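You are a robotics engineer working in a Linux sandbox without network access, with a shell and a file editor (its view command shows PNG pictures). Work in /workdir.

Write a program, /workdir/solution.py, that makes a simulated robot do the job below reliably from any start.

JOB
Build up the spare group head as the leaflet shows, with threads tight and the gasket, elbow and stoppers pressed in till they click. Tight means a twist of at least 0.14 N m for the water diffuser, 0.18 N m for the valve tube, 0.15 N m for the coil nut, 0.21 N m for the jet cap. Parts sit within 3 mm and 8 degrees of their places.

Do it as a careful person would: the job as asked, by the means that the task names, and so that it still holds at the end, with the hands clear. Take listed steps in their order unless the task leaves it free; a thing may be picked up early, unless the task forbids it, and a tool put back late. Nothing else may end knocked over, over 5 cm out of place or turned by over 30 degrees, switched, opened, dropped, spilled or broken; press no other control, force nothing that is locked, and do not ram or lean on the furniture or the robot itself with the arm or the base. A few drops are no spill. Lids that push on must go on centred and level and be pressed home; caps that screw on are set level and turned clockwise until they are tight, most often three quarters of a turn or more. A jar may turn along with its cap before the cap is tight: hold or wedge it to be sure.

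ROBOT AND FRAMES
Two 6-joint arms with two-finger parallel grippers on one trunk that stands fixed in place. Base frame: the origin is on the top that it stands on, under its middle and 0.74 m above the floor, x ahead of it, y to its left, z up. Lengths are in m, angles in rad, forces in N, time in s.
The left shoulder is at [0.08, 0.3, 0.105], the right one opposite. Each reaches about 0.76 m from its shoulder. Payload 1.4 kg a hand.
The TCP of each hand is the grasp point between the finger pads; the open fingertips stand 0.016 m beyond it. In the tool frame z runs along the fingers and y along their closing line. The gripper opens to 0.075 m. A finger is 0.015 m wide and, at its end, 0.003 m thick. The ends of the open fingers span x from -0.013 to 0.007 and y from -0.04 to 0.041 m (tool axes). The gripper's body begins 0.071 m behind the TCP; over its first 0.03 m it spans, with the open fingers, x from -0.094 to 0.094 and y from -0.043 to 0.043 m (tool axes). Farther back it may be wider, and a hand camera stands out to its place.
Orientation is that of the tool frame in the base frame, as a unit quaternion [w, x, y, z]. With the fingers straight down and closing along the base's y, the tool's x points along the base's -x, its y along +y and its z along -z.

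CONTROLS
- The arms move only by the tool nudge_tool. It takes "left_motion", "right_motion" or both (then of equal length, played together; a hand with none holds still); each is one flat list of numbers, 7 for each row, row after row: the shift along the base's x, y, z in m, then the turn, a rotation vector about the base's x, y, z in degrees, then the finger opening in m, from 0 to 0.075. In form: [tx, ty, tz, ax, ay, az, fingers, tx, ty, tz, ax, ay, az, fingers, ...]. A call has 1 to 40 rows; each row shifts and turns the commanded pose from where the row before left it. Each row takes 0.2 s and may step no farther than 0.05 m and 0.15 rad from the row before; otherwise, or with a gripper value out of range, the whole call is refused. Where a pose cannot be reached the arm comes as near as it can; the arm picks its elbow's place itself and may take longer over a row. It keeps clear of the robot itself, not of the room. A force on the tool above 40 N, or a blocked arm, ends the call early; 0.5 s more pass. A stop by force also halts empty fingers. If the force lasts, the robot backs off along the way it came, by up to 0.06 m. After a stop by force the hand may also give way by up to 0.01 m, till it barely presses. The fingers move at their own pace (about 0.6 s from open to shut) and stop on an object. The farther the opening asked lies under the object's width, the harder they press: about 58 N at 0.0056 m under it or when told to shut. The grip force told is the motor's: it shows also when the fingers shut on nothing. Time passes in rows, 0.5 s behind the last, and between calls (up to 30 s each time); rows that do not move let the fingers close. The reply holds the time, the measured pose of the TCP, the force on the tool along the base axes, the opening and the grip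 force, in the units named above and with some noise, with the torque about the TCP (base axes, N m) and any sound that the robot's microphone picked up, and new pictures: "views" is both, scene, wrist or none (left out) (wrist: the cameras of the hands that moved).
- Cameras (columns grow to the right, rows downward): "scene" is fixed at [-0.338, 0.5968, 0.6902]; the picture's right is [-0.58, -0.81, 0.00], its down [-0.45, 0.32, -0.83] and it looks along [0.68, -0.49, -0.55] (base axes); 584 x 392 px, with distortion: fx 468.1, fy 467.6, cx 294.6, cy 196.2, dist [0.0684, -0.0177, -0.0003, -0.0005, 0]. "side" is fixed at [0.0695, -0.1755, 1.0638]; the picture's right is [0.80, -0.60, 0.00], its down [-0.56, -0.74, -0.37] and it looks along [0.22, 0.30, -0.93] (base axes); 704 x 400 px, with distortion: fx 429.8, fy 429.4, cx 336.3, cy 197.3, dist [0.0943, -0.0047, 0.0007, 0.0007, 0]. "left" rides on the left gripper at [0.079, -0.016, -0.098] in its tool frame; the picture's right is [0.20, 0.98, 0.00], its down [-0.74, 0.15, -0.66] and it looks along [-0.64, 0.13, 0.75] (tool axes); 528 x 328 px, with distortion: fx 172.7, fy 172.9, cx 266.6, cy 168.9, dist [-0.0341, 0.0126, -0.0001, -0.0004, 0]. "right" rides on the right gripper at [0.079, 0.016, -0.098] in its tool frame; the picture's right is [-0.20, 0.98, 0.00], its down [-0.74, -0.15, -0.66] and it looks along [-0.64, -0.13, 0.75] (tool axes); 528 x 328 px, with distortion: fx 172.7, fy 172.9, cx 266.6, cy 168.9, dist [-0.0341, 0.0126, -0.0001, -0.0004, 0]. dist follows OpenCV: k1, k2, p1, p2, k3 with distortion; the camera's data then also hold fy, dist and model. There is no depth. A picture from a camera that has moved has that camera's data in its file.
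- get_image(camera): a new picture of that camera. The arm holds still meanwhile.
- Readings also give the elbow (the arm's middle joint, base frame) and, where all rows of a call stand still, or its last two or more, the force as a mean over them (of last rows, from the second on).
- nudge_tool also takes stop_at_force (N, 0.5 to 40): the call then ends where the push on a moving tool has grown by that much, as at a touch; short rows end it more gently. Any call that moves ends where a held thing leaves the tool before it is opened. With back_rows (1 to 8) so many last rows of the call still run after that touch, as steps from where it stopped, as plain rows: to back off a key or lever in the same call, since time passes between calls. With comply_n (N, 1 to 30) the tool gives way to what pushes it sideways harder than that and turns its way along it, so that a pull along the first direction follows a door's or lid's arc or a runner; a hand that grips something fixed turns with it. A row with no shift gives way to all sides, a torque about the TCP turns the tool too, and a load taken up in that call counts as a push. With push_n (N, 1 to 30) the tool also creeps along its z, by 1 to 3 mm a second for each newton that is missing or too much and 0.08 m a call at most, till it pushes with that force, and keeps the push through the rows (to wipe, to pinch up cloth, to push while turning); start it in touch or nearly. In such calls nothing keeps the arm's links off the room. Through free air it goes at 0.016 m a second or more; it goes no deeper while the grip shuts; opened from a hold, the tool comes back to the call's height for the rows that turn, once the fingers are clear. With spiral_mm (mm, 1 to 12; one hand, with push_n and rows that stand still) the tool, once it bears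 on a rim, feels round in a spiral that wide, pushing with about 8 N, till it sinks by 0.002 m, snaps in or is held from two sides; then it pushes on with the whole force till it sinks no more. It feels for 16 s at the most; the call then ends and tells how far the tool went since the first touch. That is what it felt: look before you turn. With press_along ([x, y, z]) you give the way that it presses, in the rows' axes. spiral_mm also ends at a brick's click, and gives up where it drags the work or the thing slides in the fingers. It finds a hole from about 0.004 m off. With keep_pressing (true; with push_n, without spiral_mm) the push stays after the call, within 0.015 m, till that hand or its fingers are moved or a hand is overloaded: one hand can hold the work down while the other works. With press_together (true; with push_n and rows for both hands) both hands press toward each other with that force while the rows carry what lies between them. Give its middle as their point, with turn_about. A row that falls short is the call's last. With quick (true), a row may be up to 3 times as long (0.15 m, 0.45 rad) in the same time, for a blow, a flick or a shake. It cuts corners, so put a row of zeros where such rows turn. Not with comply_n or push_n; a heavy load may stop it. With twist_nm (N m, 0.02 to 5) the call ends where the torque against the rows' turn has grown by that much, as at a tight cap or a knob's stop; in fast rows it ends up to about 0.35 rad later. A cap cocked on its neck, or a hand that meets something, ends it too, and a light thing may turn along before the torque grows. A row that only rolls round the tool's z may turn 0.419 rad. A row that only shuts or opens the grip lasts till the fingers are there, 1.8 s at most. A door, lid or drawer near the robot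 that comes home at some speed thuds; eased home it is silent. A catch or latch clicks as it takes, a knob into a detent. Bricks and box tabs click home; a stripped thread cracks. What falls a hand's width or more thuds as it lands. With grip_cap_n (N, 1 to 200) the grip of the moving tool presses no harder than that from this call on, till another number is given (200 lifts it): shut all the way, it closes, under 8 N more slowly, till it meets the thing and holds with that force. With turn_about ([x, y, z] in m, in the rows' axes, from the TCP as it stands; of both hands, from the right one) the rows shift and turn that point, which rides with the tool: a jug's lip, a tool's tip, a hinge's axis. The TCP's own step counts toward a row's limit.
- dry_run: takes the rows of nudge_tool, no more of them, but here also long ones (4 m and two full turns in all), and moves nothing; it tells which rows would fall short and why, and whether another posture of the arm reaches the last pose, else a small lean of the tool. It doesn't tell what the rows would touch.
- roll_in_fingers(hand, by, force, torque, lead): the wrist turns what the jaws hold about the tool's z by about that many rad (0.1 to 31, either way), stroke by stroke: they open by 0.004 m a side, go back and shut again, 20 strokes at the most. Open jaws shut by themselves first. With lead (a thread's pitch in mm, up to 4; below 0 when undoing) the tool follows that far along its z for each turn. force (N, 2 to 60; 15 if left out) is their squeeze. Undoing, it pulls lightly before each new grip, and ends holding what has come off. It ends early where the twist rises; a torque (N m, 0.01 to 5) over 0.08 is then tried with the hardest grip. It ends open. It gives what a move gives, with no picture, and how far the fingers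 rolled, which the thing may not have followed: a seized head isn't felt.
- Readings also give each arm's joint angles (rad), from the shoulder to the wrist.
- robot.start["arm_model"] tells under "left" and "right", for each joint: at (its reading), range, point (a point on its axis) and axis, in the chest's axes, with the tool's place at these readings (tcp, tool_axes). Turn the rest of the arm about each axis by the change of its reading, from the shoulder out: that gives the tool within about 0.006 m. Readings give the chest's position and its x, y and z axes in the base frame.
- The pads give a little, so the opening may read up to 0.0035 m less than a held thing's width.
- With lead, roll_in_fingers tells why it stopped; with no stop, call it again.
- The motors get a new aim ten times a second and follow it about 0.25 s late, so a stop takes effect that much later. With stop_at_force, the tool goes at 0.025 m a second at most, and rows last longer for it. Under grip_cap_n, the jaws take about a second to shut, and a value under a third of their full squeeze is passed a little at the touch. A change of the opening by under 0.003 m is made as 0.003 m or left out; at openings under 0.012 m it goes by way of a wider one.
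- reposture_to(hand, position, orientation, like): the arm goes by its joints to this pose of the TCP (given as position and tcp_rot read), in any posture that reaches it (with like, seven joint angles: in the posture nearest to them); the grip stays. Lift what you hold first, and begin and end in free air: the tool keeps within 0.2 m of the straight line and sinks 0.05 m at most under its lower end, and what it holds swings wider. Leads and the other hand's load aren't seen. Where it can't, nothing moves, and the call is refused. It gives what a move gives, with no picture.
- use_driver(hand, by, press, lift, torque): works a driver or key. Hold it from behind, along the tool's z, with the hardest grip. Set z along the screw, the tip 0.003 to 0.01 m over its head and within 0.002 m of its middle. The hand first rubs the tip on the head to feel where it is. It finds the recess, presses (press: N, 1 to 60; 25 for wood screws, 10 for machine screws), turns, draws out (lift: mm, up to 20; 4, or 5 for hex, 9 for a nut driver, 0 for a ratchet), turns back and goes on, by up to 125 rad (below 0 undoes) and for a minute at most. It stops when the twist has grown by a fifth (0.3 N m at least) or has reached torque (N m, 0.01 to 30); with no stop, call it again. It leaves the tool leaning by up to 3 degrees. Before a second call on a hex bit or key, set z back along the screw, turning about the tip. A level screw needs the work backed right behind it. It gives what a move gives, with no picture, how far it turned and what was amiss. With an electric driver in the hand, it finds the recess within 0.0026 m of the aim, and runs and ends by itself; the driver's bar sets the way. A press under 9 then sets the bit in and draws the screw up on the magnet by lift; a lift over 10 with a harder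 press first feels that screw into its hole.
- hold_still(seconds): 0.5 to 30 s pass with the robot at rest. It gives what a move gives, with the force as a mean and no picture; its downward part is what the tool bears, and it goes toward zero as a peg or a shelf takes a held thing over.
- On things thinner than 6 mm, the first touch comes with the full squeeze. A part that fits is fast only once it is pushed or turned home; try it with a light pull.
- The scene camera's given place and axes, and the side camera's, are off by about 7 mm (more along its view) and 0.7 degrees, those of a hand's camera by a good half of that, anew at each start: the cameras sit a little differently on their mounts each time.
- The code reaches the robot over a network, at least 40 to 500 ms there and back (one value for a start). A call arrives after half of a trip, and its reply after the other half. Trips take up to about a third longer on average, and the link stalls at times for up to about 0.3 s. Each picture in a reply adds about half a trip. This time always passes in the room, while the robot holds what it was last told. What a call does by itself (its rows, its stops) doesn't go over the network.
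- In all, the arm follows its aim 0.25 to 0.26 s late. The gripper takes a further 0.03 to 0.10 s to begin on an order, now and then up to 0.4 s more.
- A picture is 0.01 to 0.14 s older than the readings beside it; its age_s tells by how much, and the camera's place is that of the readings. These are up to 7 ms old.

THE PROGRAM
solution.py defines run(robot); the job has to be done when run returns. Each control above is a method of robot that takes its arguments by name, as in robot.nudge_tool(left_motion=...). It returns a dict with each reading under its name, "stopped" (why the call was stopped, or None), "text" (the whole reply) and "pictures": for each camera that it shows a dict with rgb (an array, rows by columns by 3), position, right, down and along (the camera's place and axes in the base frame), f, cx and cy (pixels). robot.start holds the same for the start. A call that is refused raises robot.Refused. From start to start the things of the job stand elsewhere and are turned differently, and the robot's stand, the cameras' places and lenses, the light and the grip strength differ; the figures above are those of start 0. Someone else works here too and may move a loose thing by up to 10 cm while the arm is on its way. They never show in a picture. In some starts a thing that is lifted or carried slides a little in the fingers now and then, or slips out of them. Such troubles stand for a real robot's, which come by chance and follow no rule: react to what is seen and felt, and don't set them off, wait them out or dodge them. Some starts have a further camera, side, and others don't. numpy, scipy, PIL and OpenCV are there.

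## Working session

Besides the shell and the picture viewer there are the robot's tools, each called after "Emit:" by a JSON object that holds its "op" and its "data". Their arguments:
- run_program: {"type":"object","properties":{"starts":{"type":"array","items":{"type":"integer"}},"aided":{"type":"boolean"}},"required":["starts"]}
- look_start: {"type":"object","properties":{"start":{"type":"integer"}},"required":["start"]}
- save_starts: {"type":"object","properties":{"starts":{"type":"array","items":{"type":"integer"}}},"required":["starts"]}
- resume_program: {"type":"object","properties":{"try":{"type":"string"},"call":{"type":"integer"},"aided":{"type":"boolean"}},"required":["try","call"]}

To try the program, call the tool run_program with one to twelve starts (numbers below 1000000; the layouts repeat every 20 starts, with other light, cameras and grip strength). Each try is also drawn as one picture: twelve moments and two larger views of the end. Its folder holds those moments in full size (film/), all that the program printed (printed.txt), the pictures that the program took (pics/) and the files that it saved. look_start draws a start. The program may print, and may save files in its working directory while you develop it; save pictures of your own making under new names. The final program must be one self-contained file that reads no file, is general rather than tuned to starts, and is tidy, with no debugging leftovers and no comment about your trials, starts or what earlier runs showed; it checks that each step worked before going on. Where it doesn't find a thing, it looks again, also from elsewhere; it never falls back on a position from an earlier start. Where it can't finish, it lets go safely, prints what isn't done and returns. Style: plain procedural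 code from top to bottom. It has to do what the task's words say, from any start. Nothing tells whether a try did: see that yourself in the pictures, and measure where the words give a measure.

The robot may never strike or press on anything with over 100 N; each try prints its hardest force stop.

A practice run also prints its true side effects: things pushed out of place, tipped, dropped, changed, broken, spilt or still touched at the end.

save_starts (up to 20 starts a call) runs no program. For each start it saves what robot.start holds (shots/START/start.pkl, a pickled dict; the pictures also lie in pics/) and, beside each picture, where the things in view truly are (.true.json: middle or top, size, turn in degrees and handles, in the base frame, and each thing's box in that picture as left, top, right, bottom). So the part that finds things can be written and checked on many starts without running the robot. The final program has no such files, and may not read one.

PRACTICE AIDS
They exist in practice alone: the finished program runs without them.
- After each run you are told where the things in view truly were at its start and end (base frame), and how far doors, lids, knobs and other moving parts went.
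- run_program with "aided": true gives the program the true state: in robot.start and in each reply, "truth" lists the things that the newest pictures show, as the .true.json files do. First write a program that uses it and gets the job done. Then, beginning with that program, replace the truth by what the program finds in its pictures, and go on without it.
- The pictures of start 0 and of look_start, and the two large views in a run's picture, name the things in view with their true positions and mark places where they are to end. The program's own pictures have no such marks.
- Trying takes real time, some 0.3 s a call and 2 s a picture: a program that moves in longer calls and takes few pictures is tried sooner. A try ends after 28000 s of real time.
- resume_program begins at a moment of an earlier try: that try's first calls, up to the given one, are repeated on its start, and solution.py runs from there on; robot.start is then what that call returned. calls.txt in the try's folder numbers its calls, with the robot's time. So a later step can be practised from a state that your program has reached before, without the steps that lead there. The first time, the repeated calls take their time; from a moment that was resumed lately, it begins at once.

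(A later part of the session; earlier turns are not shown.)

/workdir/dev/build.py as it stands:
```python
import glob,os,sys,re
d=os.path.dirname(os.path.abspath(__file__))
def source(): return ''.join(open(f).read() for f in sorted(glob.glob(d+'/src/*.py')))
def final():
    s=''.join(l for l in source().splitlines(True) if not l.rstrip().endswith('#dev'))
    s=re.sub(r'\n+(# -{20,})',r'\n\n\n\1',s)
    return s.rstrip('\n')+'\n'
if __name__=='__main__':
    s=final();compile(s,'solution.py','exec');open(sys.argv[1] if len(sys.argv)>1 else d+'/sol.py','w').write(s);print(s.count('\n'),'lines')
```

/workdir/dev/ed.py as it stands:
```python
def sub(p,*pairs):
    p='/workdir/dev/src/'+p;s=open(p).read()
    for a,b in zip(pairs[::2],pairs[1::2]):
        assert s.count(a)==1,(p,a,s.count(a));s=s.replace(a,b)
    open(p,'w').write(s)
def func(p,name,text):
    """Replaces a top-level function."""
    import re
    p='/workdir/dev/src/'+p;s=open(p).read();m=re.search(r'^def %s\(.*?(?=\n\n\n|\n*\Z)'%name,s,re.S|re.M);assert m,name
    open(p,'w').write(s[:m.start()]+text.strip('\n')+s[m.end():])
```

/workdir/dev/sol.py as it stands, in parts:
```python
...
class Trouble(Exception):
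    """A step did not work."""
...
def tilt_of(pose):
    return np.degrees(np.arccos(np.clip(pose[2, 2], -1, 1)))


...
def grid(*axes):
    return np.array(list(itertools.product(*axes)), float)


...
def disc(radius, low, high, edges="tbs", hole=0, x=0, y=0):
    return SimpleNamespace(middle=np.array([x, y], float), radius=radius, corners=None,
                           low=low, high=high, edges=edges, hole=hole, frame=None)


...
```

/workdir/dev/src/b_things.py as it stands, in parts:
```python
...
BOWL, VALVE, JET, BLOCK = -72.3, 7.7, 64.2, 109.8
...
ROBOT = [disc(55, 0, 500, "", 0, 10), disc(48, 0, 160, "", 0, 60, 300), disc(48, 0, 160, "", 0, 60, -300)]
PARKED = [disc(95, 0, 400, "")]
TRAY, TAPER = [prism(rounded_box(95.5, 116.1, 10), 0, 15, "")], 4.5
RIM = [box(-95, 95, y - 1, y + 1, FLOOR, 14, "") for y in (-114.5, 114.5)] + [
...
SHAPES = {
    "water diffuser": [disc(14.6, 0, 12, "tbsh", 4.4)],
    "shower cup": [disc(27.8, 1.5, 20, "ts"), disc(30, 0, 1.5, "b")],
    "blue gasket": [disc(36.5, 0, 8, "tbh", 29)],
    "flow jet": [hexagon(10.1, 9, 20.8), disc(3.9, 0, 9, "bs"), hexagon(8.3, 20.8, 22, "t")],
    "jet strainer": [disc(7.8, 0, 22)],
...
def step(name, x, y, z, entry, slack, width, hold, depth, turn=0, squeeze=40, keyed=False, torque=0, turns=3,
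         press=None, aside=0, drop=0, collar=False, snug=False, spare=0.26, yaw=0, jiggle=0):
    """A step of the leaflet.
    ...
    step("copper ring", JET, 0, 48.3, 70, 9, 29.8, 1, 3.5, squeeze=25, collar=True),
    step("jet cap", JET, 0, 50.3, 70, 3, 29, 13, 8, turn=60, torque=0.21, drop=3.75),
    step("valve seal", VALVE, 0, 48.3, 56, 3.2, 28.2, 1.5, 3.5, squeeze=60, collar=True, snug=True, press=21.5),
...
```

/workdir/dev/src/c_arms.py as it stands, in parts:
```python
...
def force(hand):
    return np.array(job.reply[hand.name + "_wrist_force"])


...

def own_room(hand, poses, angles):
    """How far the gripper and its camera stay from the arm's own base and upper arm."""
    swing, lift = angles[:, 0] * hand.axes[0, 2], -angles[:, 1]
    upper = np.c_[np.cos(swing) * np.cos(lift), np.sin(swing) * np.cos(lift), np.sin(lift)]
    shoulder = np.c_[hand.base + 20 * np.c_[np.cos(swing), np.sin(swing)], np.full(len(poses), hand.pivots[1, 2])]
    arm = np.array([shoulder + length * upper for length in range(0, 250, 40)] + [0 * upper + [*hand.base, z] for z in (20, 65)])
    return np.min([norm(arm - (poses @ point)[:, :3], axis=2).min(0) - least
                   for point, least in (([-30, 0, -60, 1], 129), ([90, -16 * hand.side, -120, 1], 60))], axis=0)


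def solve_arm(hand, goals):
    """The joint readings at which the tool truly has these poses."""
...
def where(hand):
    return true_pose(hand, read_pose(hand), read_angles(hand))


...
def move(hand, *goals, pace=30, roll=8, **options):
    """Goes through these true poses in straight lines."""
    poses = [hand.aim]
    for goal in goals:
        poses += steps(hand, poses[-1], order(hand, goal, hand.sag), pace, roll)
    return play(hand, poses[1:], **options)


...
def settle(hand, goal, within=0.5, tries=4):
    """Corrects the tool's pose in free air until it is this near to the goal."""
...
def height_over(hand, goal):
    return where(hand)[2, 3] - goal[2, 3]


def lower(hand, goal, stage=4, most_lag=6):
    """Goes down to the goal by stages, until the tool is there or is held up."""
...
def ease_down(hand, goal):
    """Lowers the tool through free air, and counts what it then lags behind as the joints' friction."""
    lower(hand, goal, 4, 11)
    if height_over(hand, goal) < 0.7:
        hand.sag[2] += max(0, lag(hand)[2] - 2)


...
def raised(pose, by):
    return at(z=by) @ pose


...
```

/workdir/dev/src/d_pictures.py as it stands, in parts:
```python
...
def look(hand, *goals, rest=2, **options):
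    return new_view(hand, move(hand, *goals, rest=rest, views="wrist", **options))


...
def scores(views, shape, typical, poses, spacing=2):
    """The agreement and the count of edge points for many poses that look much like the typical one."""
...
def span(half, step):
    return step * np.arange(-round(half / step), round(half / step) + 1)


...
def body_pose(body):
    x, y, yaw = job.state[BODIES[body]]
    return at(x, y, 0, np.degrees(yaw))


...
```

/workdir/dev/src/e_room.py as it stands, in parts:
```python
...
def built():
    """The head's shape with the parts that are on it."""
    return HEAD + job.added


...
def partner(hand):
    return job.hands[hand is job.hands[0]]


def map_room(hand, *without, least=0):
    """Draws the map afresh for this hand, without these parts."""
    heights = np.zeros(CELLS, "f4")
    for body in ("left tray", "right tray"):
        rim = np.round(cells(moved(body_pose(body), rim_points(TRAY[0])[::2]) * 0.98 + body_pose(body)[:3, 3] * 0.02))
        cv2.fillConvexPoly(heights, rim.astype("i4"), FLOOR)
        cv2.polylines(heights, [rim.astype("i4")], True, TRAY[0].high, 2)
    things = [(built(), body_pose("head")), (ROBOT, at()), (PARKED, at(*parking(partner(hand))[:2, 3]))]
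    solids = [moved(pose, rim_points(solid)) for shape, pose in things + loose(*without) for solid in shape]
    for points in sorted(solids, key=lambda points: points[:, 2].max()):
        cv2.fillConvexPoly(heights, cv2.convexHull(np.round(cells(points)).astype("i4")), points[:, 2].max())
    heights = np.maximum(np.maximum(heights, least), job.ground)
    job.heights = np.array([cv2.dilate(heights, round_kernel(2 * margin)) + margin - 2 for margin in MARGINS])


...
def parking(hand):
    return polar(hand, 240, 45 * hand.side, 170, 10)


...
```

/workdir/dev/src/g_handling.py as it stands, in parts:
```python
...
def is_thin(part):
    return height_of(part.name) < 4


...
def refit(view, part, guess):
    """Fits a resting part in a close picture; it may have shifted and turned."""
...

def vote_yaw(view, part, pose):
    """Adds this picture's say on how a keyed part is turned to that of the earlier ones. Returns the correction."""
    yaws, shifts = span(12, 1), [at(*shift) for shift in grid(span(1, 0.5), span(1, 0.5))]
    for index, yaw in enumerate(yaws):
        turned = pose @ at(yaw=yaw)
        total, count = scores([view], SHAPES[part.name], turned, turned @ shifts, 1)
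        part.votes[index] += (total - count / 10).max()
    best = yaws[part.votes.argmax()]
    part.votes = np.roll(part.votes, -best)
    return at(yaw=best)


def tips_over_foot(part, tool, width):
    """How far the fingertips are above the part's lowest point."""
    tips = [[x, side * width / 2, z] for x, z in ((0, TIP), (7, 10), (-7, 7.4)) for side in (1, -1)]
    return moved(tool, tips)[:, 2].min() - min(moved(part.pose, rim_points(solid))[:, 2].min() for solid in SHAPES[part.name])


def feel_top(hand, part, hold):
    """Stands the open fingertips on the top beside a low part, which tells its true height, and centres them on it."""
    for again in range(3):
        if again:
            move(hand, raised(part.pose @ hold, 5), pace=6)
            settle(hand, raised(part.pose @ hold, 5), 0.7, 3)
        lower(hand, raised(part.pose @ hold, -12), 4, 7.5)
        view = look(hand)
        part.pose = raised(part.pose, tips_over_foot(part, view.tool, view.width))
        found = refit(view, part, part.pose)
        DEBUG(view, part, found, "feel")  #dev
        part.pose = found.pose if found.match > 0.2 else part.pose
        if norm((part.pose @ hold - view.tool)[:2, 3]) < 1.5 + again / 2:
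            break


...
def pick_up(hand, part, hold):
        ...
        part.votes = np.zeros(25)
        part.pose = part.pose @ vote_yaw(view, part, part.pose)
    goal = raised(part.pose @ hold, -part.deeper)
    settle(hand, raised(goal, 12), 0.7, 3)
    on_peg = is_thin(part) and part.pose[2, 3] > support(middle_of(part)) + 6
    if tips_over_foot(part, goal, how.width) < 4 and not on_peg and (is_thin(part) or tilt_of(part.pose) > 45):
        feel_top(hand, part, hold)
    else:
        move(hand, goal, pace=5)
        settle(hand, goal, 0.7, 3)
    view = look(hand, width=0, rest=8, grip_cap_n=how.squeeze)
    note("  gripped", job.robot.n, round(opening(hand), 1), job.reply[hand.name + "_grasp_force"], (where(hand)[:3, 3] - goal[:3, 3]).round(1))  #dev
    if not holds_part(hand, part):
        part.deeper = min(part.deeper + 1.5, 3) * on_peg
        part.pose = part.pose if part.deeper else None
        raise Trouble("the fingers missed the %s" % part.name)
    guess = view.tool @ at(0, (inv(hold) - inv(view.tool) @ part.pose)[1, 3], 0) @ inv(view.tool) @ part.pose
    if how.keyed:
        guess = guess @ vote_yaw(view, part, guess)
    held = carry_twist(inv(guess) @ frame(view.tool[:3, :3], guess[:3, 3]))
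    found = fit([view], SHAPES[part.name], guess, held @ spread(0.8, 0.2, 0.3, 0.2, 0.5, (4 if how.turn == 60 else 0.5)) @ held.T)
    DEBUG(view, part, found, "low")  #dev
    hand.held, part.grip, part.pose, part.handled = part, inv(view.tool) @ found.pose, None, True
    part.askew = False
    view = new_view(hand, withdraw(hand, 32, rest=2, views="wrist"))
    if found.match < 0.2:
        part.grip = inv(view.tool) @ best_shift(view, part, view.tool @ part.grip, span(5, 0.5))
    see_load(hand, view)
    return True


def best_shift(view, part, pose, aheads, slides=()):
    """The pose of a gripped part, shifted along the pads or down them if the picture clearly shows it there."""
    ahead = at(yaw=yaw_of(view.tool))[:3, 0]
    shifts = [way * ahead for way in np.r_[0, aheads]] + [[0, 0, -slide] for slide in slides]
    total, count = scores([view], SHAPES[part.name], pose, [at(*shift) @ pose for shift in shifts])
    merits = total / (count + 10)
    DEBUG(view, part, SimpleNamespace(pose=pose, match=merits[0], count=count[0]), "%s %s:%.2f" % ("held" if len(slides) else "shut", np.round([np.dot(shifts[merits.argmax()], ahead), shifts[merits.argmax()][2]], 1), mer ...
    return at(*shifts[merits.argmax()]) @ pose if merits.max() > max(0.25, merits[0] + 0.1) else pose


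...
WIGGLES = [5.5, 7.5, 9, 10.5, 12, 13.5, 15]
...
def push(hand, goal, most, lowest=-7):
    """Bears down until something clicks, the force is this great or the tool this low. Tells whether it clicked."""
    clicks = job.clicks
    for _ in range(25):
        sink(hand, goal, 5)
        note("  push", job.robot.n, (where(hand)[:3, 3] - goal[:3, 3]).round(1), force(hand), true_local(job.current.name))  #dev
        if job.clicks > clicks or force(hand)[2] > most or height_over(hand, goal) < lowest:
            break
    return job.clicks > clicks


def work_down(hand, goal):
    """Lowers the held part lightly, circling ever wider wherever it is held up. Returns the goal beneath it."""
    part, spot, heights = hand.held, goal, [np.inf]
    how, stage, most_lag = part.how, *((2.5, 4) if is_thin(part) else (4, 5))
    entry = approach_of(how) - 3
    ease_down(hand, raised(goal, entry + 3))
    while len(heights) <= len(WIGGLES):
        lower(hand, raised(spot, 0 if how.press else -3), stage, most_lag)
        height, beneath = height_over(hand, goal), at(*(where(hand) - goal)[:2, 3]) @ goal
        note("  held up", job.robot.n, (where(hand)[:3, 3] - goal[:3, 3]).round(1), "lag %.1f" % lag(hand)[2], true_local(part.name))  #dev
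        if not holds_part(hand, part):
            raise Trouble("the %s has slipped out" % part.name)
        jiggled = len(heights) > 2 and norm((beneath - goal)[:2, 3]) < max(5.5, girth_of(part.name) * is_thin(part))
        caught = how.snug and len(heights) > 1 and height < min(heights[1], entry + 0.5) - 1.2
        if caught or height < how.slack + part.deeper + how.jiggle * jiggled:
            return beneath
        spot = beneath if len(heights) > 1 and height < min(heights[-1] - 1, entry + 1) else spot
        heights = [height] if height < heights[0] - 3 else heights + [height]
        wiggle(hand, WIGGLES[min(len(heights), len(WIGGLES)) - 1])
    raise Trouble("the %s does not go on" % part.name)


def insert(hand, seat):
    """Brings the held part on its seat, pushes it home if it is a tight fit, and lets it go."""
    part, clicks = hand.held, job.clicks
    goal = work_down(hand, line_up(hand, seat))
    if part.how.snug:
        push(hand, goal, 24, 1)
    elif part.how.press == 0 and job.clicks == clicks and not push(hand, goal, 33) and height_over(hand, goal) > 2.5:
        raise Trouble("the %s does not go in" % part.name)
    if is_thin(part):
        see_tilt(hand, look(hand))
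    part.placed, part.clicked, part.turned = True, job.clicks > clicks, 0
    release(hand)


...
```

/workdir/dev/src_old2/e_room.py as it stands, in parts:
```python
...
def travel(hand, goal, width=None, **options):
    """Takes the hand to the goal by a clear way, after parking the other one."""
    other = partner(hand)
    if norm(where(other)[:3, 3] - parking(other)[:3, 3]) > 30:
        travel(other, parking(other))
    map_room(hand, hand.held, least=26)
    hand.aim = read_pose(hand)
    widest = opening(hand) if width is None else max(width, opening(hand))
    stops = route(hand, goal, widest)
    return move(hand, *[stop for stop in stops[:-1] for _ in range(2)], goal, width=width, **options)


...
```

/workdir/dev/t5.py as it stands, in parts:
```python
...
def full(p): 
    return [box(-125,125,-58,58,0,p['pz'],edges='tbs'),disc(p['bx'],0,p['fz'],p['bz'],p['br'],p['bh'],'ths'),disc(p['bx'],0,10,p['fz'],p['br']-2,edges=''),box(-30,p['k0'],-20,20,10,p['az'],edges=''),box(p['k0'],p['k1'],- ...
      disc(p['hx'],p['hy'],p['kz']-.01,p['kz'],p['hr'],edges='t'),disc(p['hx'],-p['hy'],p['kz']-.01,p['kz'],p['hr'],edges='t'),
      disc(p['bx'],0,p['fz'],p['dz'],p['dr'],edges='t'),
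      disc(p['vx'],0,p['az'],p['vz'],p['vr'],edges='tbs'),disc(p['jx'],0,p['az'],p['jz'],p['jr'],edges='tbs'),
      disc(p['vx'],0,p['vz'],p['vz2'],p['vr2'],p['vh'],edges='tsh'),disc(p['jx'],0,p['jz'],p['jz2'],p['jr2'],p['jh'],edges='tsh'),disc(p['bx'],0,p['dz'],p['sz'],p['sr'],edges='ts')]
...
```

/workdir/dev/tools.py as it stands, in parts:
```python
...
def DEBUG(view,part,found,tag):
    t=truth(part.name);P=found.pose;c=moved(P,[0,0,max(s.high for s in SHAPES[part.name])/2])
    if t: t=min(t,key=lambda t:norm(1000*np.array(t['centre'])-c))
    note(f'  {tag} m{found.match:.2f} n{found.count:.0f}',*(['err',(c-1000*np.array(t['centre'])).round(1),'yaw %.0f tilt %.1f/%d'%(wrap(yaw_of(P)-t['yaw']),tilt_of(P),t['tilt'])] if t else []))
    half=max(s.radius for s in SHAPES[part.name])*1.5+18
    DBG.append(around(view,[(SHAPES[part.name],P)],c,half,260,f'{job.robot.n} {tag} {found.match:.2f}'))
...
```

```bash
cd /workdir/runs; awk "/STEP valve seal/{f=1;print;next} /^STEP/{f=0} f" 052_start60/notes.txt | grep -vE "^   obs|^    end" | head -70 | cut -c1-200; awk "/STEP blue gasket/{f=1;print;next} /^STEP/{f=0} f" 052_start44/notes.txt | grep -vE "^   obs|^    end" | head -8 | cut -c1-200
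```

```text
STEP valve seal 314 clock 691.7 23:25:53
 plan 314 left cost 0.0 lean 0 direct
  pick m0.72 n106 err [3.2 3.7 0. ] yaw 90 tilt 0.0/0
  gripped 325 26.3 57.6 [0.5 0.1 0.4]
  low m0.59 n99 err [ 3.4  3.6 -0.1] yaw 90 tilt 0.1/0
  held [0. 0.]:0.34 m0.34 n99 err [2.7 4.2 0. ] yaw 90 tilt 0.1/0
  held [0. 0.]:0.40 m0.40 n99 err [2.8 1.4 1. ] yaw 90 tilt 0.4/1
  held [0. 0.]:0.45 m0.45 n99 err [2.7 2.  1.1] yaw 90 tilt 0.5/1
  over 333 <7.6 1.0 z58-62 y1 t1>
  low 334 [-0.1 -1.3 13.1] lag 4.9 [-0.4  0.8 -0.5] <6.9 2.2 z60-64 y1 t1>
  held up 334 [-0.1 -1.3 13.1] lag 4.9 <6.9 2.2 z60-64 y1 t1>
  held up 335 [-0.2 -0.1 12.4] lag 4.2 <6.3 0.3 z59-63 y0 t1>
  held up 336 [-0.6 -0.5 12.6] lag 4.4 <7.6 1.0 z60-63 y0 t1>
  held up 337 [-1.  -0.2 12.6] lag 4.4 <8.2 -0.3 z60-63 y1 t1>
  held up 338 [ 0.3 -1.  14.2] lag 6.0 <6.9 2.2 z61-65 y1 t1>
  held up 339 [-0.3 -0.3 14.8] lag 6.6 <7.6 1.0 z62-66 y1 t1>
  held up 340 [-0.1 -0.9 13.5] lag 5.3 <7.6 1.0 z61-64 y1 t1>
  held up 341 [ 0.5 -1.2 14.3] lag 6.1 <6.9 2.2 z62-65 y1 t1>
TROUBLE 342 the valve seal does not go on <5.6 1.5 z61-65 y1 t1>
  held [0. 0.]:0.40 m0.40 n99 err [2.5 1.7 1.3] yaw 89 tilt 0.8/2
  held [0. 0.]:0.51 m0.51 n99 err [2.7 2.5 0.8] yaw 89 tilt 0.3/1
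  over 348 <7.6 1.0 z58-61 y1 t1>
  low 349 [ 0.9 -0.1  8.7] lag 0.5 [-0.4 -0.6  1.7] <6.6 1.2 z56-60 y1 t1>
  low 350 [ 0.7 -0.   8.5] lag 2.8 [ 1.7 -0.8  1.5] <6.6 1.2 z56-59 y1 t1>
  low 351 [ 0.2 -0.4  8.3] lag 5.1 [-0.3  1.6  1. ] <6.6 1.2 z56-59 y1 t1>
  held up 351 [ 0.2 -0.4  8.3] lag 5.1 <6.6 1.2 z56-59 y1 t1>
  low 353 [-1.6 -0.4  7.1] lag 6.4 [0.9 0.1 1.7] <8.5 0.7 z55-58 y1 t1>
  held up 353 [-1.6 -0.4  7.1] lag 6.4 <8.5 0.7 z55-58 y1 t1>
  held up 354 [-1.2 -0.1  6.1] lag 5.4 <8.5 0.7 z54-57 y1 t1>
  held up 355 [-0.9 -0.1  5.5] lag 4.8 <8.5 0.7 z53-57 y2 t1>
  push 356 [-0.2 -0.4  5.5] [ 0.2 -0.1  4.7] <8.5 0.7 z53-57 y2 t1>
  push 357 [-0.2 -0.3  5.1] [ 1.4 -2.1  8.3] <8.5 0.7 z53-57 y2 t1>
  push 358 [ 0.1 -0.   5.1] [0.6 0.  9.2] <8.5 0.7 z53-57 y2 t1>
  push 359 [-0.1  0.   4.7] [ 0.4 -0.6 12.5] <8.5 0.7 z53-57 y2 t1>
  push 360 [-0.  -0.1  4.3] [-0.6  0.1 13.8] <8.5 0.7 z53-56 y2 t1>
  push 361 [ 0.3 -0.  -0.8] [-0.1  0.4 15.3] <8.5 0.7 z48-52 y2 t1>
  tilts [ 0.22  0.12  0.11  0.15  0.19  0.22  0.37  0.45  0.37  0.25  0.23  0.26  0.1  -0.   -0.01] <8.5 0.7 z48-52 y2 t1>
  open 364 7.9 <8.5 0.7 z48-52 y2 t1>
  centre 372 0 26.3 <8.5 0.7 z48-52 y2 t1>
  centre 377 90 27.7 <8.5 0.7 z48-52 y3 t1>
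  centred <8.5 0.7 z48-52 y3 t1>
  push 383 [ 0.4 -0.3 10.4] [-0.4  0.   0.4] <8.5 0.7 z48-52 y3 t1>
  push 384 [ 0.5 -0.2  5.5] [-0.8 -0.2  0.1] <8.5 0.7 z48-52 y3 t1>
  push 385 [-0.5 -0.4  0.6] [ 1.  -0.7  0. ] <8.5 0.7 z48-52 y3 t1>
  push 386 [-0.1  0.1 -0.5] [0.5 0.  3.2] <8.5 0.7 z48-52 y3 t1>
  push 387 [-0.1  0.1 -0.8] [ 0.6 -1.3  6.5] <8.5 0.7 z48-52 y3 t1>
  push 388 [-0.1  0.5 -1.1] [0.9 0.  9.1] <8.5 0.7 z48-51 y3 t1>
  push 389 [-0.4  0.1 -1.6] [-0.3  0.8 10.6] <8.5 0.7 z48-51 y3 t1>
  push 390 [-0.2  0.3 -1.7] [-0.7  1.5 13.5] <8.5 0.7 z48-51 y3 t1>
  push 391 [-0.2  0.1 -1.9] [ 0.4 -0.4 15.2] <8.5 0.7 z48-51 y3 t0>
  push 392 [ 0.   0.2 -2.3] [-0.1  0.9 19.6] <8.5 0.7 z48-51 y3 t0>
  push 393 [-0.3 -0.1 -2.3] [-1.2 -0.4 21.9] <8.5 0.7 z48-51 y3 t0>
  push 394 [-0.2  0.  -2.5] [ 0.5 -0.8 23.9] <8.5 0.7 z48-51 y3 t0>
  hue [0.64]
  insp 3 m0.55 n0 err [3.2 2.5 2.8] yaw -4 tilt 0.0/0
  inspect [0.4  0.43 0.5  0.54 0.49 0.55 0.55 0.48 0.36 0.25 0.19 0.21 0.22] <8.5 0.7 z48-51 y3 t0>
DONE valve seal <8.5 0.7 z48-51 y3 t0>
STEP blue gasket 117 clock 238.3 23:17:24
 plan 117 left cost 0.4 lean 0 direct
  pick m0.69 n230 err [21.5 -6.2 -1.1] yaw -81 tilt 0.4/0
  gripped 127 0.0 9.2 [-0.   0.8  2.6]
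TROUBLE 127 the fingers missed the blue gasket <174.4 343.2 z6-15 y65 t0>
  candidate [370. 459.   5.] 1.11 <174.4 343.2 z6-15 y65 t0>
  found blue gasket [370. 459.   9.] tilt 0 merit 1.11
 plan 133 left cost 0.3 lean 0 direct
```

```bash
cd /workdir; cp -r dev/src dev/src_old9; cat > /tmp/e.py <<'E'
import sys; sys.path.insert(0,'/workdir/dev')
from ed import *
sub('b_things.py',
 'PARKED = [disc(95, 0, 400, "")]\n','PARKED, UPPER_ARM = [disc(95, 0, 400, "")], [disc(70, 0, 400, "")]\n',
 'step("jet cap", JET, 0, 50.3, 70, 3, 29, 13, 8, turn=60, torque=0.21, drop=3.75)','step("jet cap", JET, 0, 50.3, 70, 2, 29, 13, 8, turn=60, torque=0.21, drop=3.75, jiggle=1.5)',
 'yaw=5.3','yaw=6.1')
func('c_arms.py','own_room','''
def own_room(hand, poses, angles):
    """How far the gripper and its camera stay from the arm's own base and upper arm, and from those of the parked one."""
    swing, lift = angles[:, 0] * hand.axes[0, 2], -angles[:, 1]
    upper = np.c_[np.cos(swing) * np.cos(lift), np.sin(swing) * np.cos(lift), np.sin(lift)]
    shoulder = np.c_[hand.base + 20 * np.c_[np.cos(swing), np.sin(swing)], np.full(len(poses), hand.pivots[1, 2])]
    columns = [[*hand.base, z] for z in (20, 65)] + [[*partner(hand).base, z] for z in range(20, 350, 55)]
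    arms = np.array([shoulder + length * upper for length in range(0, 250, 40)] + [0 * upper + point for point in columns])
    return np.min([norm(arms - (poses @ point)[:, :3], axis=2).min(0) - least
                   for point, least in (([-30, 0, -60, 1], 129), ([90, -16 * hand.side, -120, 1], 60))], axis=0)
''')
sub('e_room.py',
 '''    things = [(built(), body_pose("head")), (ROBOT, at()), (PARKED, at(*parking(partner(hand))[:2, 3]))]
''','''    other = partner(hand)
    things = [(built(), body_pose("head")), (ROBOT, at()), (PARKED, at(*parking(other)[:2, 3])), (UPPER_ARM, at(*other.base))]
''')
func('g_handling.py','vote_yaw','''
def vote_yaw(view, part, pose):
    """Adds this picture's say on how a keyed part is turned to that of the earlier ones. Returns the correction."""
    yaws, shifts, merits = span(12, 1), [at(*shift) for shift in grid(span(1, 0.5), span(1, 0.5))], []
    for yaw in yaws:
        turned = pose @ at(yaw=yaw)
        total, count = scores([view], SHAPES[part.name], turned, turned @ shifts, 1)
        merits.append((total - count / 10).max())
    part.votes += np.maximum(merits - np.max(merits), -10)
    best = round(np.average(yaws, weights=np.exp(part.votes / 3)))
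    part.votes = np.roll(part.votes, -best)
    return at(yaw=best)
''')
func('g_handling.py','feel_top','''
def come_down(hand, goal):
    """Brings the open fingers down round a part without leaning on anything."""
    move(hand, goal, pace=5)
    settle(hand, goal, 0.7, 3)
    lower(hand, goal, 2, 7)


def feel_top(hand, part, hold):
    """Stands the open fingertips on the top beside a low part, which tells its true height, and centres them on it.
    They stay on the top only if the part is thin."""
    for again in range(4):
        lower(hand, raised(part.pose @ hold, -12), 4, 7.5)
        view = look(hand)
        gap = tips_over_foot(part, view.tool, view.width)
        perched = gap > 5.5
        part.pose = raised(part.pose, 0 if perched else gap)
        found = refit(view, part, part.pose)
        DEBUG(view, part, found, "feel %.1f" % gap)  #dev
        part.pose = found.pose if found.match > 0.2 else part.pose
        goal = part.pose @ hold
        if is_thin(part) and not perched and norm((goal - view.tool)[:2, 3]) < 1.5 + again / 2:
            return None
        above = raised(goal, max(0, height_over(hand, goal)) + 5)
        move(hand, raised(where(hand), 5), above, pace=6)
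        settle(hand, above, 0.7, 3)
        if not is_thin(part) and not perched:
            return come_down(hand, goal)
    return lower(hand, raised(goal, -12 * is_thin(part)), 4, 7.5)
''')
sub('g_handling.py',
 '''    else:
        move(hand, goal, pace=5)
        settle(hand, goal, 0.7, 3)
    view = look(hand, width=0''','''    else:
        come_down(hand, goal)
    view = look(hand, width=0''',
 'view.tool @ part.grip, span(5, 0.5))','view.tool @ part.grip, span(7, 0.5))',
 'if merits.max() > max(0.25, merits[0] + 0.1) else pose','if merits.max() > np.clip(0.25, merits[0] + 0.1, merits[0] + 0.18) else pose',
 'if job.clicks > clicks or force(hand)[2] > most or','if job.clicks > clicks or norm(force(hand)) > most or',
 '''    while len(heights) <= len(WIGGLES):
''','''    while len(heights) <= len(WIGGLES):
        if height_over(hand, goal) > entry + 4:
            ease_down(hand, raised(goal, entry + 3))
''',
 '''    elif part.how.press == 0 and job.clicks == clicks and not push(hand, goal, 33) and height_over(hand, goal) > 2.5:
        raise Trouble("the %s does not go in" % part.name)
''','''    elif part.how.press == 0 and job.clicks == clicks:
        most, slack = (33, 2.5) if tilt_of(part.grip) > 142 else (18, 4)
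        if not push(hand, goal, most) and height_over(hand, goal) > slack:
            raise Trouble("the %s does not go in" % part.name)
''')
E
python /tmp/e.py; cat dev/both.sh; sed -n 1,60p dev/t29.py
```

```text
#!/bin/bash
export OMP_NUM_THREADS=1; cd /workdir; python dev/$1 0 1 2 3 4 5 6 7 8 9 > /tmp/o1 2>&1 & python dev/$1 10 11 12 13 14 15 16 17 18 19 > /tmp/o2 2>&1; wait; cat /tmp/o1 /tmp/o2
# offline: survey from logs, detection errors and plan feasibility
import sys; sys.path.insert(0,'/workdir/dev')
import tools
from tools import *
import time
for k in map(int,sys.argv[1:]):
    views,T=survey_log(k);t0=time.process_time()
    for h in job.hands:
        own=[v for v in views if v.hand is h];calibrate_mount(h,own[1:6])
        for v in own: aim_view(v)
        learn_tint(h,own[1:])
    for v in views: aim_view(v)
    find_bodies(views,BODIES,1000);map_ground(views);prepare(views)
    M={};tools.FOUND=lambda p,f:M.__setitem__(id(p),f.merit)
    for names in BY_SIZE: find_parts(views,[p for p in job.parts if p.name in names])
    t1=time.process_time();TP=local_truth(views,T);out=[]
    pickle.dump({k:v for k,v in vars(job).items() if k!='reply'},open(f'/tmp/cal/j{k}.pkl','wb'))
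    for p in job.parts:
        if p.pose is None: out.append(p.name+' NONE');continue
        tp=min([q for q in TP if q.name==p.name],key=lambda q:norm(q.pose[:2,3]-p.pose[:2,3]));d=norm(middle_of(p)[:2]-tp.pose[:2,3])
        y=abs(wrap(yaw_of(p.pose)-yaw_of(tp.pose),period_of(p.name) or 1))
        if (d>5 or y>8 or M[id(p)]<.5 or lies(p)) and p.name!='red stopper': out.append('%s m%.2f d%.0f y%.0f t%.0f'%(p.name,M[id(p)],d,y,tilt_of(p.pose)))
    print(k,'t%.0f'%(t1-t0),out,flush=True);out=[]
    for p in list(job.parts):
        s=p.name.split()[1][:4]+':'
        if p.pose is not None:
            pl=plan_carry(p,seats(p),approach_of(p.how)+8)
            if pl.cost<45: s+='%s%.0f/%.0f'%(pl.hand.name[0],pl.cost,180-tilt_of(pl.hold))
            else:
                try: pl=plan_relay(p);s+='RELAY%s%s'%(pl.hand.name[0],pl.target[:2,3].round())
                except Trouble: s+='NONE'
        if p.how.torque:
            p.pose=body_pose('head')@p.how.seat;s+='(%d)'%max(sweep(h,p,p.how.width+12).stroke for h in job.hands)
        out.append(s);add_to_head(p)
    print('   t%.0f'%(time.process_time()-t1),*out,flush=True)
```

```bash
cd /workdir; cat > /tmp/e.py <<'E'
import sys; sys.path.insert(0,'/workdir/dev')
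from ed import *
func('g_handling.py','feel_top','''
def feel_top(hand, part, hold):
    """Stands the open fingertips on the top beside a low part, which tells its true height, and centres them on it.
    They stay on the top only if the part is thin."""
    for again in range(4):
        lower(hand, raised(part.pose @ hold, -12), 4, 7.5)
        view = look(hand)
        gap = tips_over_foot(part, view.tool, view.width)
        perched = gap > 5.5 and again < 3
        part.pose = raised(part.pose, 0 if perched else gap)
        found = refit(view, part, part.pose)
        DEBUG(view, part, found, "feel %.1f" % gap)  #dev
        part.pose = found.pose if found.match > 0.2 else part.pose
        goal = part.pose @ hold
        if is_thin(part) and not perched and norm((goal - view.tool)[:2, 3]) < (1.5, 2, 2.5, 99)[again]:
            break
        above = raised(goal, max(0, height_over(hand, goal)) + 5)
        move(hand, raised(where(hand), 5), above, pace=6)
        settle(hand, above, 0.7, 3)
        if not is_thin(part) and not perched:
            come_down(hand, goal)
            break
''')
E
python /tmp/e.py; python dev/build.py; cat solution.py
```

```text
2187 lines
import sys; sys.path.insert(0,'/workdir/dev')
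import tools
def run(robot): tools.dev_run(robot)
```

Emit:
{"op": "run_program", "data": {"starts": [61,65,66,67,68,69,70,71], "aided": true}}

```text
start 61: the program ran to its end; ended at 1696 s after 757 calls; force stops 0; side effects: none; picture: runs/053_start61/film.png
truly, at the start (base frame, m): spare group head middle [0.255, -0.044, 0.028], turned -27.0 degrees; shower cup middle [0.253, 0.337, 0.016], turned -90.0 degrees; valve seal middle [0.243, 0.26, 0.02], turned -90.0 degrees; valve plunger middle [0.314, 0.407, 0.014], turned 174.0 degrees; solenoid coil middle [0.354, 0.225, 0.024], turned -90.0 degrees; coil washer middle [0.246, -0.217, 0.019], turned -90.0 degrees; flow jet middle [0.336, -0.378, 0.017], turned 26.0 degrees; jet strainer middle [0.262, -0.445, 0.011], turned -147.0 degrees; copper ring middle [0.356, -0.28, 0.019], turned -90.0 degrees; water diffuser middle [0.246, 0.203, 0.012], turned -90.0 degrees; blue gasket middle [0.343, 0.333, 0.01], turned -90.0 degrees; valve tube middle [0.301, 0.2, 0.041], turned -90.0 degrees; coil nut middle [0.301, -0.217, 0.011], turned -90.0 degrees; drain elbow middle [0.358, -0.217, 0.017], turned -90.0 degrees; jet cap middle [0.307, -0.32, 0.019], turned -103.0 degrees; red stopper middle [0.233, -0.315, 0.016], turned 109.0 degrees
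truly, at the end (base frame, m): spare group head middle [0.255, -0.044, 0.028], turned -27.0 degrees; shower cup middle [0.191, -0.012, 0.05], turned -167.0 degrees; valve seal middle [0.262, -0.047, 0.049], turned -111.0 degrees; valve plunger middle [0.262, -0.048, 0.062], turned 75.0 degrees; solenoid coil middle [0.26, -0.053, 0.079], turned -32.0 degrees; coil washer middle [0.262, -0.048, 0.098], turned -71.0 degrees; jet strainer middle [0.312, -0.073, 0.059], turned -32.0 degrees; water diffuser middle [0.191, -0.011, 0.05], turned -146.0 degrees; blue gasket middle [0.191, -0.011, 0.046], turned 133.0 degrees; valve tube middle [0.262, -0.048, 0.085], turned -146.0 degrees; coil nut middle [0.262, -0.048, 0.103], turned -80.0 degrees; drain elbow middle [0.265, -0.041, 0.121], turned -26.0 degrees; jet cap middle [0.312, -0.073, 0.063], turned 28.0 degrees; red stopper middle [0.367, -0.065, 0.047], turned -126.0 degrees; red stopper middle [0.338, -0.122, 0.047], turned -15.0 degrees; orange t-shirt middle [0.314, 0.554, 0.036], its own corners (two of the hem, then the upper outer ends) [[0.258, 0.472, 0.006], [0.25, 0.638, 0.013], [0.287, 0.605, 0.015], [0.309, 0.523, 0.005]], the middle of its top edge [0.322, 0.614, 0.009], 19% lying open
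The group head is built up.

start 65: the program ran to its end; ended at 1583 s after 872 calls; force stops 0; side effects: none; picture: runs/053_start65/film.png
truly, at the start (base frame, m): spare group head middle [0.222, -0.011, 0.028], turned 14.0 degrees; shower cup middle [0.203, 0.337, 0.016], turned -90.0 degrees; valve seal middle [0.193, 0.26, 0.02], turned -90.0 degrees; valve plunger middle [0.251, 0.257, 0.02], turned -90.0 degrees; solenoid coil middle [0.304, 0.225, 0.024], turned -90.0 degrees; coil washer middle [0.196, -0.217, 0.019], turned -90.0 degrees; flow jet middle [0.291, -0.39, 0.017], turned 162.0 degrees; jet strainer middle [0.206, -0.446, 0.011], turned -27.0 degrees; copper ring middle [0.306, -0.28, 0.019], turned -90.0 degrees; water diffuser middle [0.196, 0.203, 0.012], turned -90.0 degrees; blue gasket middle [0.293, 0.333, 0.01], turned -90.0 degrees; valve tube middle [0.251, 0.2, 0.041], turned -90.0 degrees; coil nut middle [0.251, -0.217, 0.011], turned -90.0 degrees; drain elbow middle [0.308, -0.217, 0.017], turned -90.0 degrees; jet cap middle [0.24, -0.336, 0.019], turned 113.0 degrees; red stopper middle [0.304, -0.336, 0.016], turned -156.0 degrees
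truly, at the end (base frame, m): spare group head middle [0.222, -0.011, 0.028], turned 14.0 degrees; shower cup middle [0.152, -0.029, 0.05], turned 155.0 degrees; valve seal middle [0.229, -0.009, 0.049], turned 73.0 degrees; valve plunger middle [0.229, -0.01, 0.062], turned -107.0 degrees; solenoid coil middle [0.23, -0.014, 0.079], turned 13.0 degrees; coil washer middle [0.229, -0.009, 0.098], turned -59.0 degrees; copper ring middle [0.284, 0.004, 0.049], turned -106.0 degrees; water diffuser middle [0.152, -0.029, 0.05], turned -170.0 degrees; blue gasket middle [0.152, -0.029, 0.046], turned 134.0 degrees; valve tube middle [0.229, -0.009, 0.085], turned -102.0 degrees; coil nut middle [0.229, -0.009, 0.103], turned -66.0 degrees; drain elbow middle [0.228, -0.003, 0.121], turned 16.0 degrees; jet cap middle [0.284, 0.004, 0.063], turned -143.0 degrees; red stopper middle [0.319, 0.047, 0.047], turned 63.0 degrees; red stopper middle [0.335, -0.015, 0.047], turned 42.0 degrees; orange t-shirt middle [0.263, 0.554, 0.036], its own corners (two of the hem, then the upper outer ends) [[0.208, 0.472, 0.006], [0.2, 0.638, 0.013], [0.236, 0.605, 0.015], [0.259, 0.523, 0.005]], the middle of its top edge [0.272, 0.614, 0.009], 19% lying open
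The group head is built up.

start 66: the program ran to its end; ended at 1600 s after 890 calls; force stops 0; side effects: none; picture: runs/053_start66/film.png
truly, at the start (base frame, m): spare group head middle [0.239, 0.019, 0.028], turned 15.0 degrees; shower cup middle [0.203, 0.337, 0.016], turned -90.0 degrees; valve seal middle [0.193, 0.26, 0.02], turned -90.0 degrees; valve plunger middle [0.262, 0.268, 0.02], turned 73.0 degrees; solenoid coil middle [0.304, 0.225, 0.024], turned -90.0 degrees; coil washer middle [0.196, -0.217, 0.019], turned -90.0 degrees; flow jet middle [0.196, -0.417, 0.011], turned -91.0 degrees; jet strainer middle [0.23, -0.446, 0.011], turned 66.0 degrees; copper ring middle [0.306, -0.28, 0.019], turned -90.0 degrees; water diffuser middle [0.196, 0.203, 0.012], turned -90.0 degrees; blue gasket middle [0.293, 0.333, 0.01], turned -90.0 degrees; valve tube middle [0.251, 0.2, 0.041], turned -90.0 degrees; coil nut middle [0.251, -0.217, 0.011], turned -90.0 degrees; drain elbow middle [0.308, -0.217, 0.017], turned -90.0 degrees; jet cap middle [0.258, -0.296, 0.019], turned -101.0 degrees; red stopper middle [0.308, -0.436, 0.01], turned -28.0 degrees
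truly, at the end (base frame, m): spare group head middle [0.239, 0.019, 0.028], turned 15.0 degrees; shower cup middle [0.169, 0.0, 0.05], turned 146.0 degrees; valve seal middle [0.246, 0.02, 0.049], turned -167.0 degrees; valve plunger middle [0.246, 0.021, 0.062], turned 87.0 degrees; solenoid coil middle [0.247, 0.017, 0.079], turned 11.0 degrees; coil washer middle [0.246, 0.021, 0.098], turned -37.0 degrees; jet strainer middle [0.302, 0.035, 0.059], turned -167.0 degrees; water diffuser middle [0.169, 0.0, 0.05], turned -168.0 degrees; blue gasket middle [0.169, 0.0, 0.046], turned 137.0 degrees; valve tube middle [0.246, 0.021, 0.085], turned -97.0 degrees; coil nut middle [0.246, 0.021, 0.103], turned -67.0 degrees; drain elbow middle [0.245, 0.027, 0.121], turned 15.0 degrees; jet cap middle [0.3, 0.036, 0.063], turned -51.0 degrees; red stopper middle [0.353, 0.017, 0.048], turned 66.0 degrees; red stopper middle [0.335, 0.078, 0.047], turned 50.0 degrees; orange t-shirt middle [0.263, 0.554, 0.036], its own corners (two of the hem, then the upper outer ends) [[0.208, 0.472, 0.006], [0.2, 0.638, 0.013], [0.236, 0.605, 0.015], [0.259, 0.523, 0.005]], the middle of its top edge [0.272, 0.614, 0.009], 19% lying open
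Stopped because the red stopper did not go home. Not fitted: red stopper.

start 67: the program ran to its end; ended at 1589 s after 784 calls; force stops 0; side effects: none; picture: runs/053_start67/film.png
truly, at the start (base frame, m): spare group head middle [0.261, 0.023, 0.028], turned -113.0 degrees; shower cup middle [0.253, 0.387, 0.016], turned -90.0 degrees; valve seal middle [0.243, 0.31, 0.02], turned -90.0 degrees; valve plunger middle [0.34, 0.312, 0.02], turned 177.0 degrees; solenoid coil middle [0.354, 0.275, 0.024], turned -90.0 degrees; coil washer middle [0.246, -0.167, 0.019], turned -90.0 degrees; flow jet middle [0.293, -0.271, 0.017], turned -172.0 degrees; jet strainer middle [0.328, -0.342, 0.017], turned 161.0 degrees; copper ring middle [0.356, -0.23, 0.019], turned -90.0 degrees; water diffuser middle [0.246, 0.253, 0.012], turned -90.0 degrees; blue gasket middle [0.343, 0.383, 0.01], turned -90.0 degrees; valve tube middle [0.301, 0.25, 0.041], turned -90.0 degrees; coil nut middle [0.301, -0.167, 0.011], turned -90.0 degrees; drain elbow middle [0.358, -0.167, 0.017], turned -90.0 degrees; jet cap middle [0.353, -0.303, 0.019], turned -90.0 degrees; red stopper middle [0.259, -0.241, 0.016], turned -112.0 degrees
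truly, at the end (base frame, m): spare group head middle [0.261, 0.023, 0.028], turned -113.0 degrees; shower cup middle [0.29, 0.089, 0.05], turned -153.0 degrees; valve seal middle [0.258, 0.016, 0.049], turned -145.0 degrees; valve plunger middle [0.258, 0.016, 0.062], turned 23.0 degrees; solenoid coil middle [0.255, 0.018, 0.079], turned -112.0 degrees; coil washer middle [0.258, 0.016, 0.098], turned -20.0 degrees; flow jet middle [0.237, -0.036, 0.051], turned -152.0 degrees; jet strainer middle [0.237, -0.036, 0.059], turned -63.0 degrees; copper ring middle [0.237, -0.036, 0.049], turned -154.0 degrees; water diffuser middle [0.289, 0.089, 0.05], turned -123.0 degrees; blue gasket middle [0.289, 0.089, 0.046], turned 135.0 degrees; valve tube middle [0.258, 0.016, 0.085], turned -96.0 degrees; coil nut middle [0.258, 0.016, 0.103], turned -69.0 degrees; drain elbow middle [0.264, 0.013, 0.121], turned -115.0 degrees; jet cap middle [0.237, -0.036, 0.063], turned -175.0 degrees; red stopper middle [0.249, -0.09, 0.047], turned -97.0 degrees
The group head is built up.

start 68: the program ran to its end; ended at 1685 s after 901 calls; force stops 0; side effects: none; picture: runs/053_start68/film.png
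truly, at the start (base frame, m): spare group head middle [0.328, 0.155, 0.028], turned -67.0 degrees; shower cup middle [0.253, 0.487, 0.016], turned -90.0 degrees; valve seal middle [0.243, 0.41, 0.02], turned -90.0 degrees; valve plunger middle [0.278, 0.547, 0.014], turned -30.0 degrees; solenoid coil middle [0.354, 0.375, 0.024], turned -90.0 degrees; coil washer middle [0.246, -0.067, 0.019], turned -90.0 degrees; flow jet middle [0.257, -0.182, 0.017], turned 39.0 degrees; jet strainer middle [0.292, -0.169, 0.017], turned -167.0 degrees; copper ring middle [0.356, -0.13, 0.019], turned -90.0 degrees; water diffuser middle [0.246, 0.353, 0.012], turned -90.0 degrees; blue gasket middle [0.343, 0.483, 0.01], turned -90.0 degrees; valve tube middle [0.301, 0.35, 0.041], turned -90.0 degrees; coil nut middle [0.301, -0.067, 0.011], turned -90.0 degrees; drain elbow middle [0.358, -0.067, 0.017], turned -90.0 degrees; jet cap middle [0.353, -0.203, 0.019], turned -90.0 degrees; red stopper middle [0.274, -0.271, 0.01], turned -74.0 degrees
truly, at the end (base frame, m): spare group head middle [0.328, 0.155, 0.028], turned -67.0 degrees; shower cup middle [0.3, 0.221, 0.05], turned 173.0 degrees; valve seal middle [0.331, 0.147, 0.049], turned 141.0 degrees; solenoid coil middle [0.326, 0.146, 0.079], turned -67.0 degrees; coil washer middle [0.331, 0.148, 0.098], turned -70.0 degrees; jet strainer middle [0.354, 0.096, 0.059], turned -163.0 degrees; copper ring middle [0.353, 0.096, 0.049], turned -48.0 degrees; water diffuser middle [0.3, 0.221, 0.05], turned -147.0 degrees; blue gasket middle [0.3, 0.221, 0.046], turned -137.0 degrees; valve tube middle [0.331, 0.147, 0.085], turned 102.0 degrees; coil nut middle [0.331, 0.147, 0.103], turned -75.0 degrees;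 drain elbow middle [0.337, 0.15, 0.121], turned -67.0 degrees; jet cap middle [0.353, 0.096, 0.063], turned -44.0 degrees; red stopper middle [0.341, 0.042, 0.047], turned -82.0 degrees; red stopper middle [0.4, 0.067, 0.047], turned -140.0 degrees; red napkin middle [0.264, -0.433, 0.018], its own corners [[0.197, -0.35, 0.005], [0.176, -0.51, 0.005], [0.356, -0.494, 0.005], [0.324, -0.349, 0.005]], 33% lying open
The group head is built up.

start 69: the program ran to its end; ended at 1939 s after 1000 calls; force stops 0; side effects: none; picture: runs/053_start69/film.png
truly, at the start (base frame, m): spare group head middle [0.277, 0.125, 0.028], turned 24.0 degrees; shower cup middle [0.253, 0.487, 0.016], turned -90.0 degrees; valve seal middle [0.243, 0.41, 0.02], turned -90.0 degrees; valve plunger middle [0.322, 0.558, 0.014], turned 130.0 degrees; solenoid coil middle [0.354, 0.375, 0.024], turned -90.0 degrees; coil washer middle [0.246, -0.067, 0.019], turned -90.0 degrees; flow jet middle [0.232, -0.19, 0.017], turned -75.0 degrees; jet strainer middle [0.264, -0.184, 0.017], turned -64.0 degrees; copper ring middle [0.356, -0.13, 0.019], turned -90.0 degrees; water diffuser middle [0.246, 0.353, 0.012], turned -90.0 degrees; blue gasket middle [0.343, 0.483, 0.01], turned -90.0 degrees; valve tube middle [0.301, 0.35, 0.041], turned -90.0 degrees; coil nut middle [0.301, -0.067, 0.011], turned -90.0 degrees; drain elbow middle [0.358, -0.067, 0.017], turned -90.0 degrees; jet cap middle [0.282, -0.125, 0.019], turned -8.0 degrees; red stopper middle [0.235, -0.224, 0.016], turned -108.0 degrees
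truly, at the end (base frame, m): spare group head middle [0.277, 0.125, 0.028], turned 24.0 degrees; shower cup middle [0.211, 0.096, 0.05], turned 172.0 degrees; valve seal middle [0.284, 0.128, 0.049], turned -159.0 degrees; valve plunger middle [0.284, 0.127, 0.062], turned 22.0 degrees; solenoid coil middle [0.285, 0.124, 0.079], turned 22.0 degrees; coil washer middle [0.284, 0.128, 0.098], turned -73.0 degrees; jet strainer middle [0.335, 0.15, 0.059], turned -23.0 degrees; copper ring middle [0.335, 0.15, 0.049], turned -55.0 degrees; blue gasket middle [0.211, 0.096, 0.046], turned 151.0 degrees; valve tube middle [0.284, 0.128, 0.085], turned 164.0 degrees; coil nut middle [0.284, 0.128, 0.103], turned -64.0 degrees; drain elbow middle [0.281, 0.134, 0.121], turned 25.0 degrees; jet cap middle [0.335, 0.15, 0.063], turned 1.0 degrees; red stopper middle [0.442, 0.215, 0.01], turned -19.0 degrees; red stopper middle [0.313, 0.178, 0.02], turned 59.0 degrees; red napkin middle [0.264, -0.433, 0.018], its own corners [[0.197, -0.35, 0.005], [0.176, -0.51, 0.005], [0.356, -0.494, 0.005], [0.324, -0.349, 0.005]], 33% lying open
Stopped because neither arm can bring the red stopper to the head. Not fitted: red stopper, red stopper.

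start 70: the program ran to its end; ended at 1516 s after 751 calls; force stops 0; side effects: none; picture: runs/053_start70/film.png
truly, at the start (base frame, m): spare group head middle [0.257, 0.02, 0.028], turned 40.0 degrees; shower cup middle [0.249, 0.383, 0.016], turned -88.0 degrees; valve seal middle [0.243, 0.306, 0.02], turned -88.0 degrees; valve plunger middle [0.284, 0.33, 0.02], turned -31.0 degrees; solenoid coil middle [0.355, 0.276, 0.024], turned -88.0 degrees; coil washer middle [0.246, -0.167, 0.019], turned -90.0 degrees; flow jet middle [0.323, -0.382, 0.011], turned 119.0 degrees; jet strainer middle [0.294, -0.304, 0.017], turned 118.0 degrees; copper ring middle [0.356, -0.23, 0.019], turned -90.0 degrees; water diffuser middle [0.248, 0.249, 0.012], turned -88.0 degrees; blue gasket middle [0.339, 0.383, 0.01], turned -88.0 degrees; valve tube middle [0.303, 0.249, 0.041], turned -88.0 degrees; coil nut middle [0.301, -0.167, 0.011], turned -90.0 degrees; drain elbow middle [0.358, -0.167, 0.017], turned -90.0 degrees; jet cap middle [0.234, -0.321, 0.019], turned -84.0 degrees; red stopper middle [0.285, -0.398, 0.01], turned 42.0 degrees
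truly, at the end (base frame, m): spare group head middle [0.257, 0.02, 0.028], turned 40.0 degrees; shower cup middle [0.201, -0.026, 0.05], turned 174.0 degrees; valve seal middle [0.263, 0.026, 0.049], turned -138.0 degrees; valve plunger middle [0.262, 0.025, 0.062], turned -91.0 degrees; solenoid coil middle [0.266, 0.021, 0.079], turned 40.0 degrees; coil washer middle [0.262, 0.025, 0.098], turned -78.0 degrees; flow jet middle [0.306, 0.061, 0.051], turned 6.0 degrees; water diffuser middle [0.202, -0.026, 0.05], turned -156.0 degrees; blue gasket middle [0.202, -0.026, 0.046], turned 155.0 degrees; valve tube middle [0.263, 0.025, 0.085], turned -89.0 degrees; coil nut middle [0.263, 0.025, 0.103], turned -68.0 degrees; drain elbow middle [0.259, 0.031, 0.121], turned 39.0 degrees; jet cap middle [0.306, 0.061, 0.063], turned -154.0 degrees; red stopper middle [0.361, 0.066, 0.047], turned 115.0 degrees; red stopper middle [0.32, 0.115, 0.047], turned 2.0 degrees; red napkin middle [0.264, -0.533, 0.018], its own corners [[0.197, -0.45, 0.005], [0.176, -0.61, 0.005], [0.356, -0.594, 0.005], [0.324, -0.449, 0.005]], 33% lying open
The group head is built up.

start 71: the program ran to its end; ended at 1221 s after 714 calls; force stops 0; side effects: none; picture: runs/053_start71/film.png
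truly, at the start (base frame, m): spare group head middle [0.218, 0.142, 0.028], turned -6.0 degrees; shower cup middle [0.253, 0.437, 0.016], turned -90.0 degrees; valve seal middle [0.243, 0.36, 0.02], turned -90.0 degrees; valve plunger middle [0.357, 0.369, 0.02], turned -44.0 degrees; solenoid coil middle [0.354, 0.325, 0.024], turned -90.0 degrees; coil washer middle [0.246, -0.117, 0.019], turned -90.0 degrees; flow jet middle [0.285, -0.232, 0.017], turned 178.0 degrees; jet strainer middle [0.237, -0.343, 0.011], turned -141.0 degrees; copper ring middle [0.356, -0.18, 0.019], turned -90.0 degrees; water diffuser middle [0.246, 0.303, 0.012], turned -90.0 degrees; blue gasket middle [0.343, 0.433, 0.01], turned -90.0 degrees; valve tube middle [0.301, 0.3, 0.041], turned -90.0 degrees; coil nut middle [0.301, -0.117, 0.011], turned -90.0 degrees; drain elbow middle [0.358, -0.117, 0.017], turned -90.0 degrees; jet cap middle [0.318, -0.341, 0.013], turned 78.0 degrees; red stopper middle [0.266, -0.179, 0.016], turned 26.0 degrees
truly, at the end (base frame, m): spare group head middle [0.218, 0.142, 0.028], turned -6.0 degrees; shower cup middle [0.147, 0.149, 0.05], turned 174.0 degrees; valve seal middle [0.226, 0.141, 0.049], turned -156.0 degrees; solenoid coil middle [0.225, 0.136, 0.079], turned -8.0 degrees; coil washer middle [0.225, 0.141, 0.098], turned -77.0 degrees; flow jet middle [0.281, 0.136, 0.051], turned -144.0 degrees; jet strainer middle [0.281, 0.135, 0.059], turned -39.0 degrees; copper ring middle [0.281, 0.136, 0.049], turned -45.0 degrees; water diffuser middle [0.146, 0.149, 0.05], turned -145.0 degrees; blue gasket middle [0.146, 0.149, 0.046], turned 155.0 degrees; valve tube middle [0.226, 0.141, 0.085], turned 153.0 degrees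; coil nut middle [0.226, 0.141, 0.103], turned -86.0 degrees; drain elbow middle [0.226, 0.148, 0.121], turned -6.0 degrees; jet cap middle [0.281, 0.136, 0.063], turned 148.0 degrees; red stopper middle [0.323, 0.099, 0.047], turned 49.0 degrees; red stopper middle [0.329, 0.163, 0.047], turned 85.0 degrees
The group head is built up.
```

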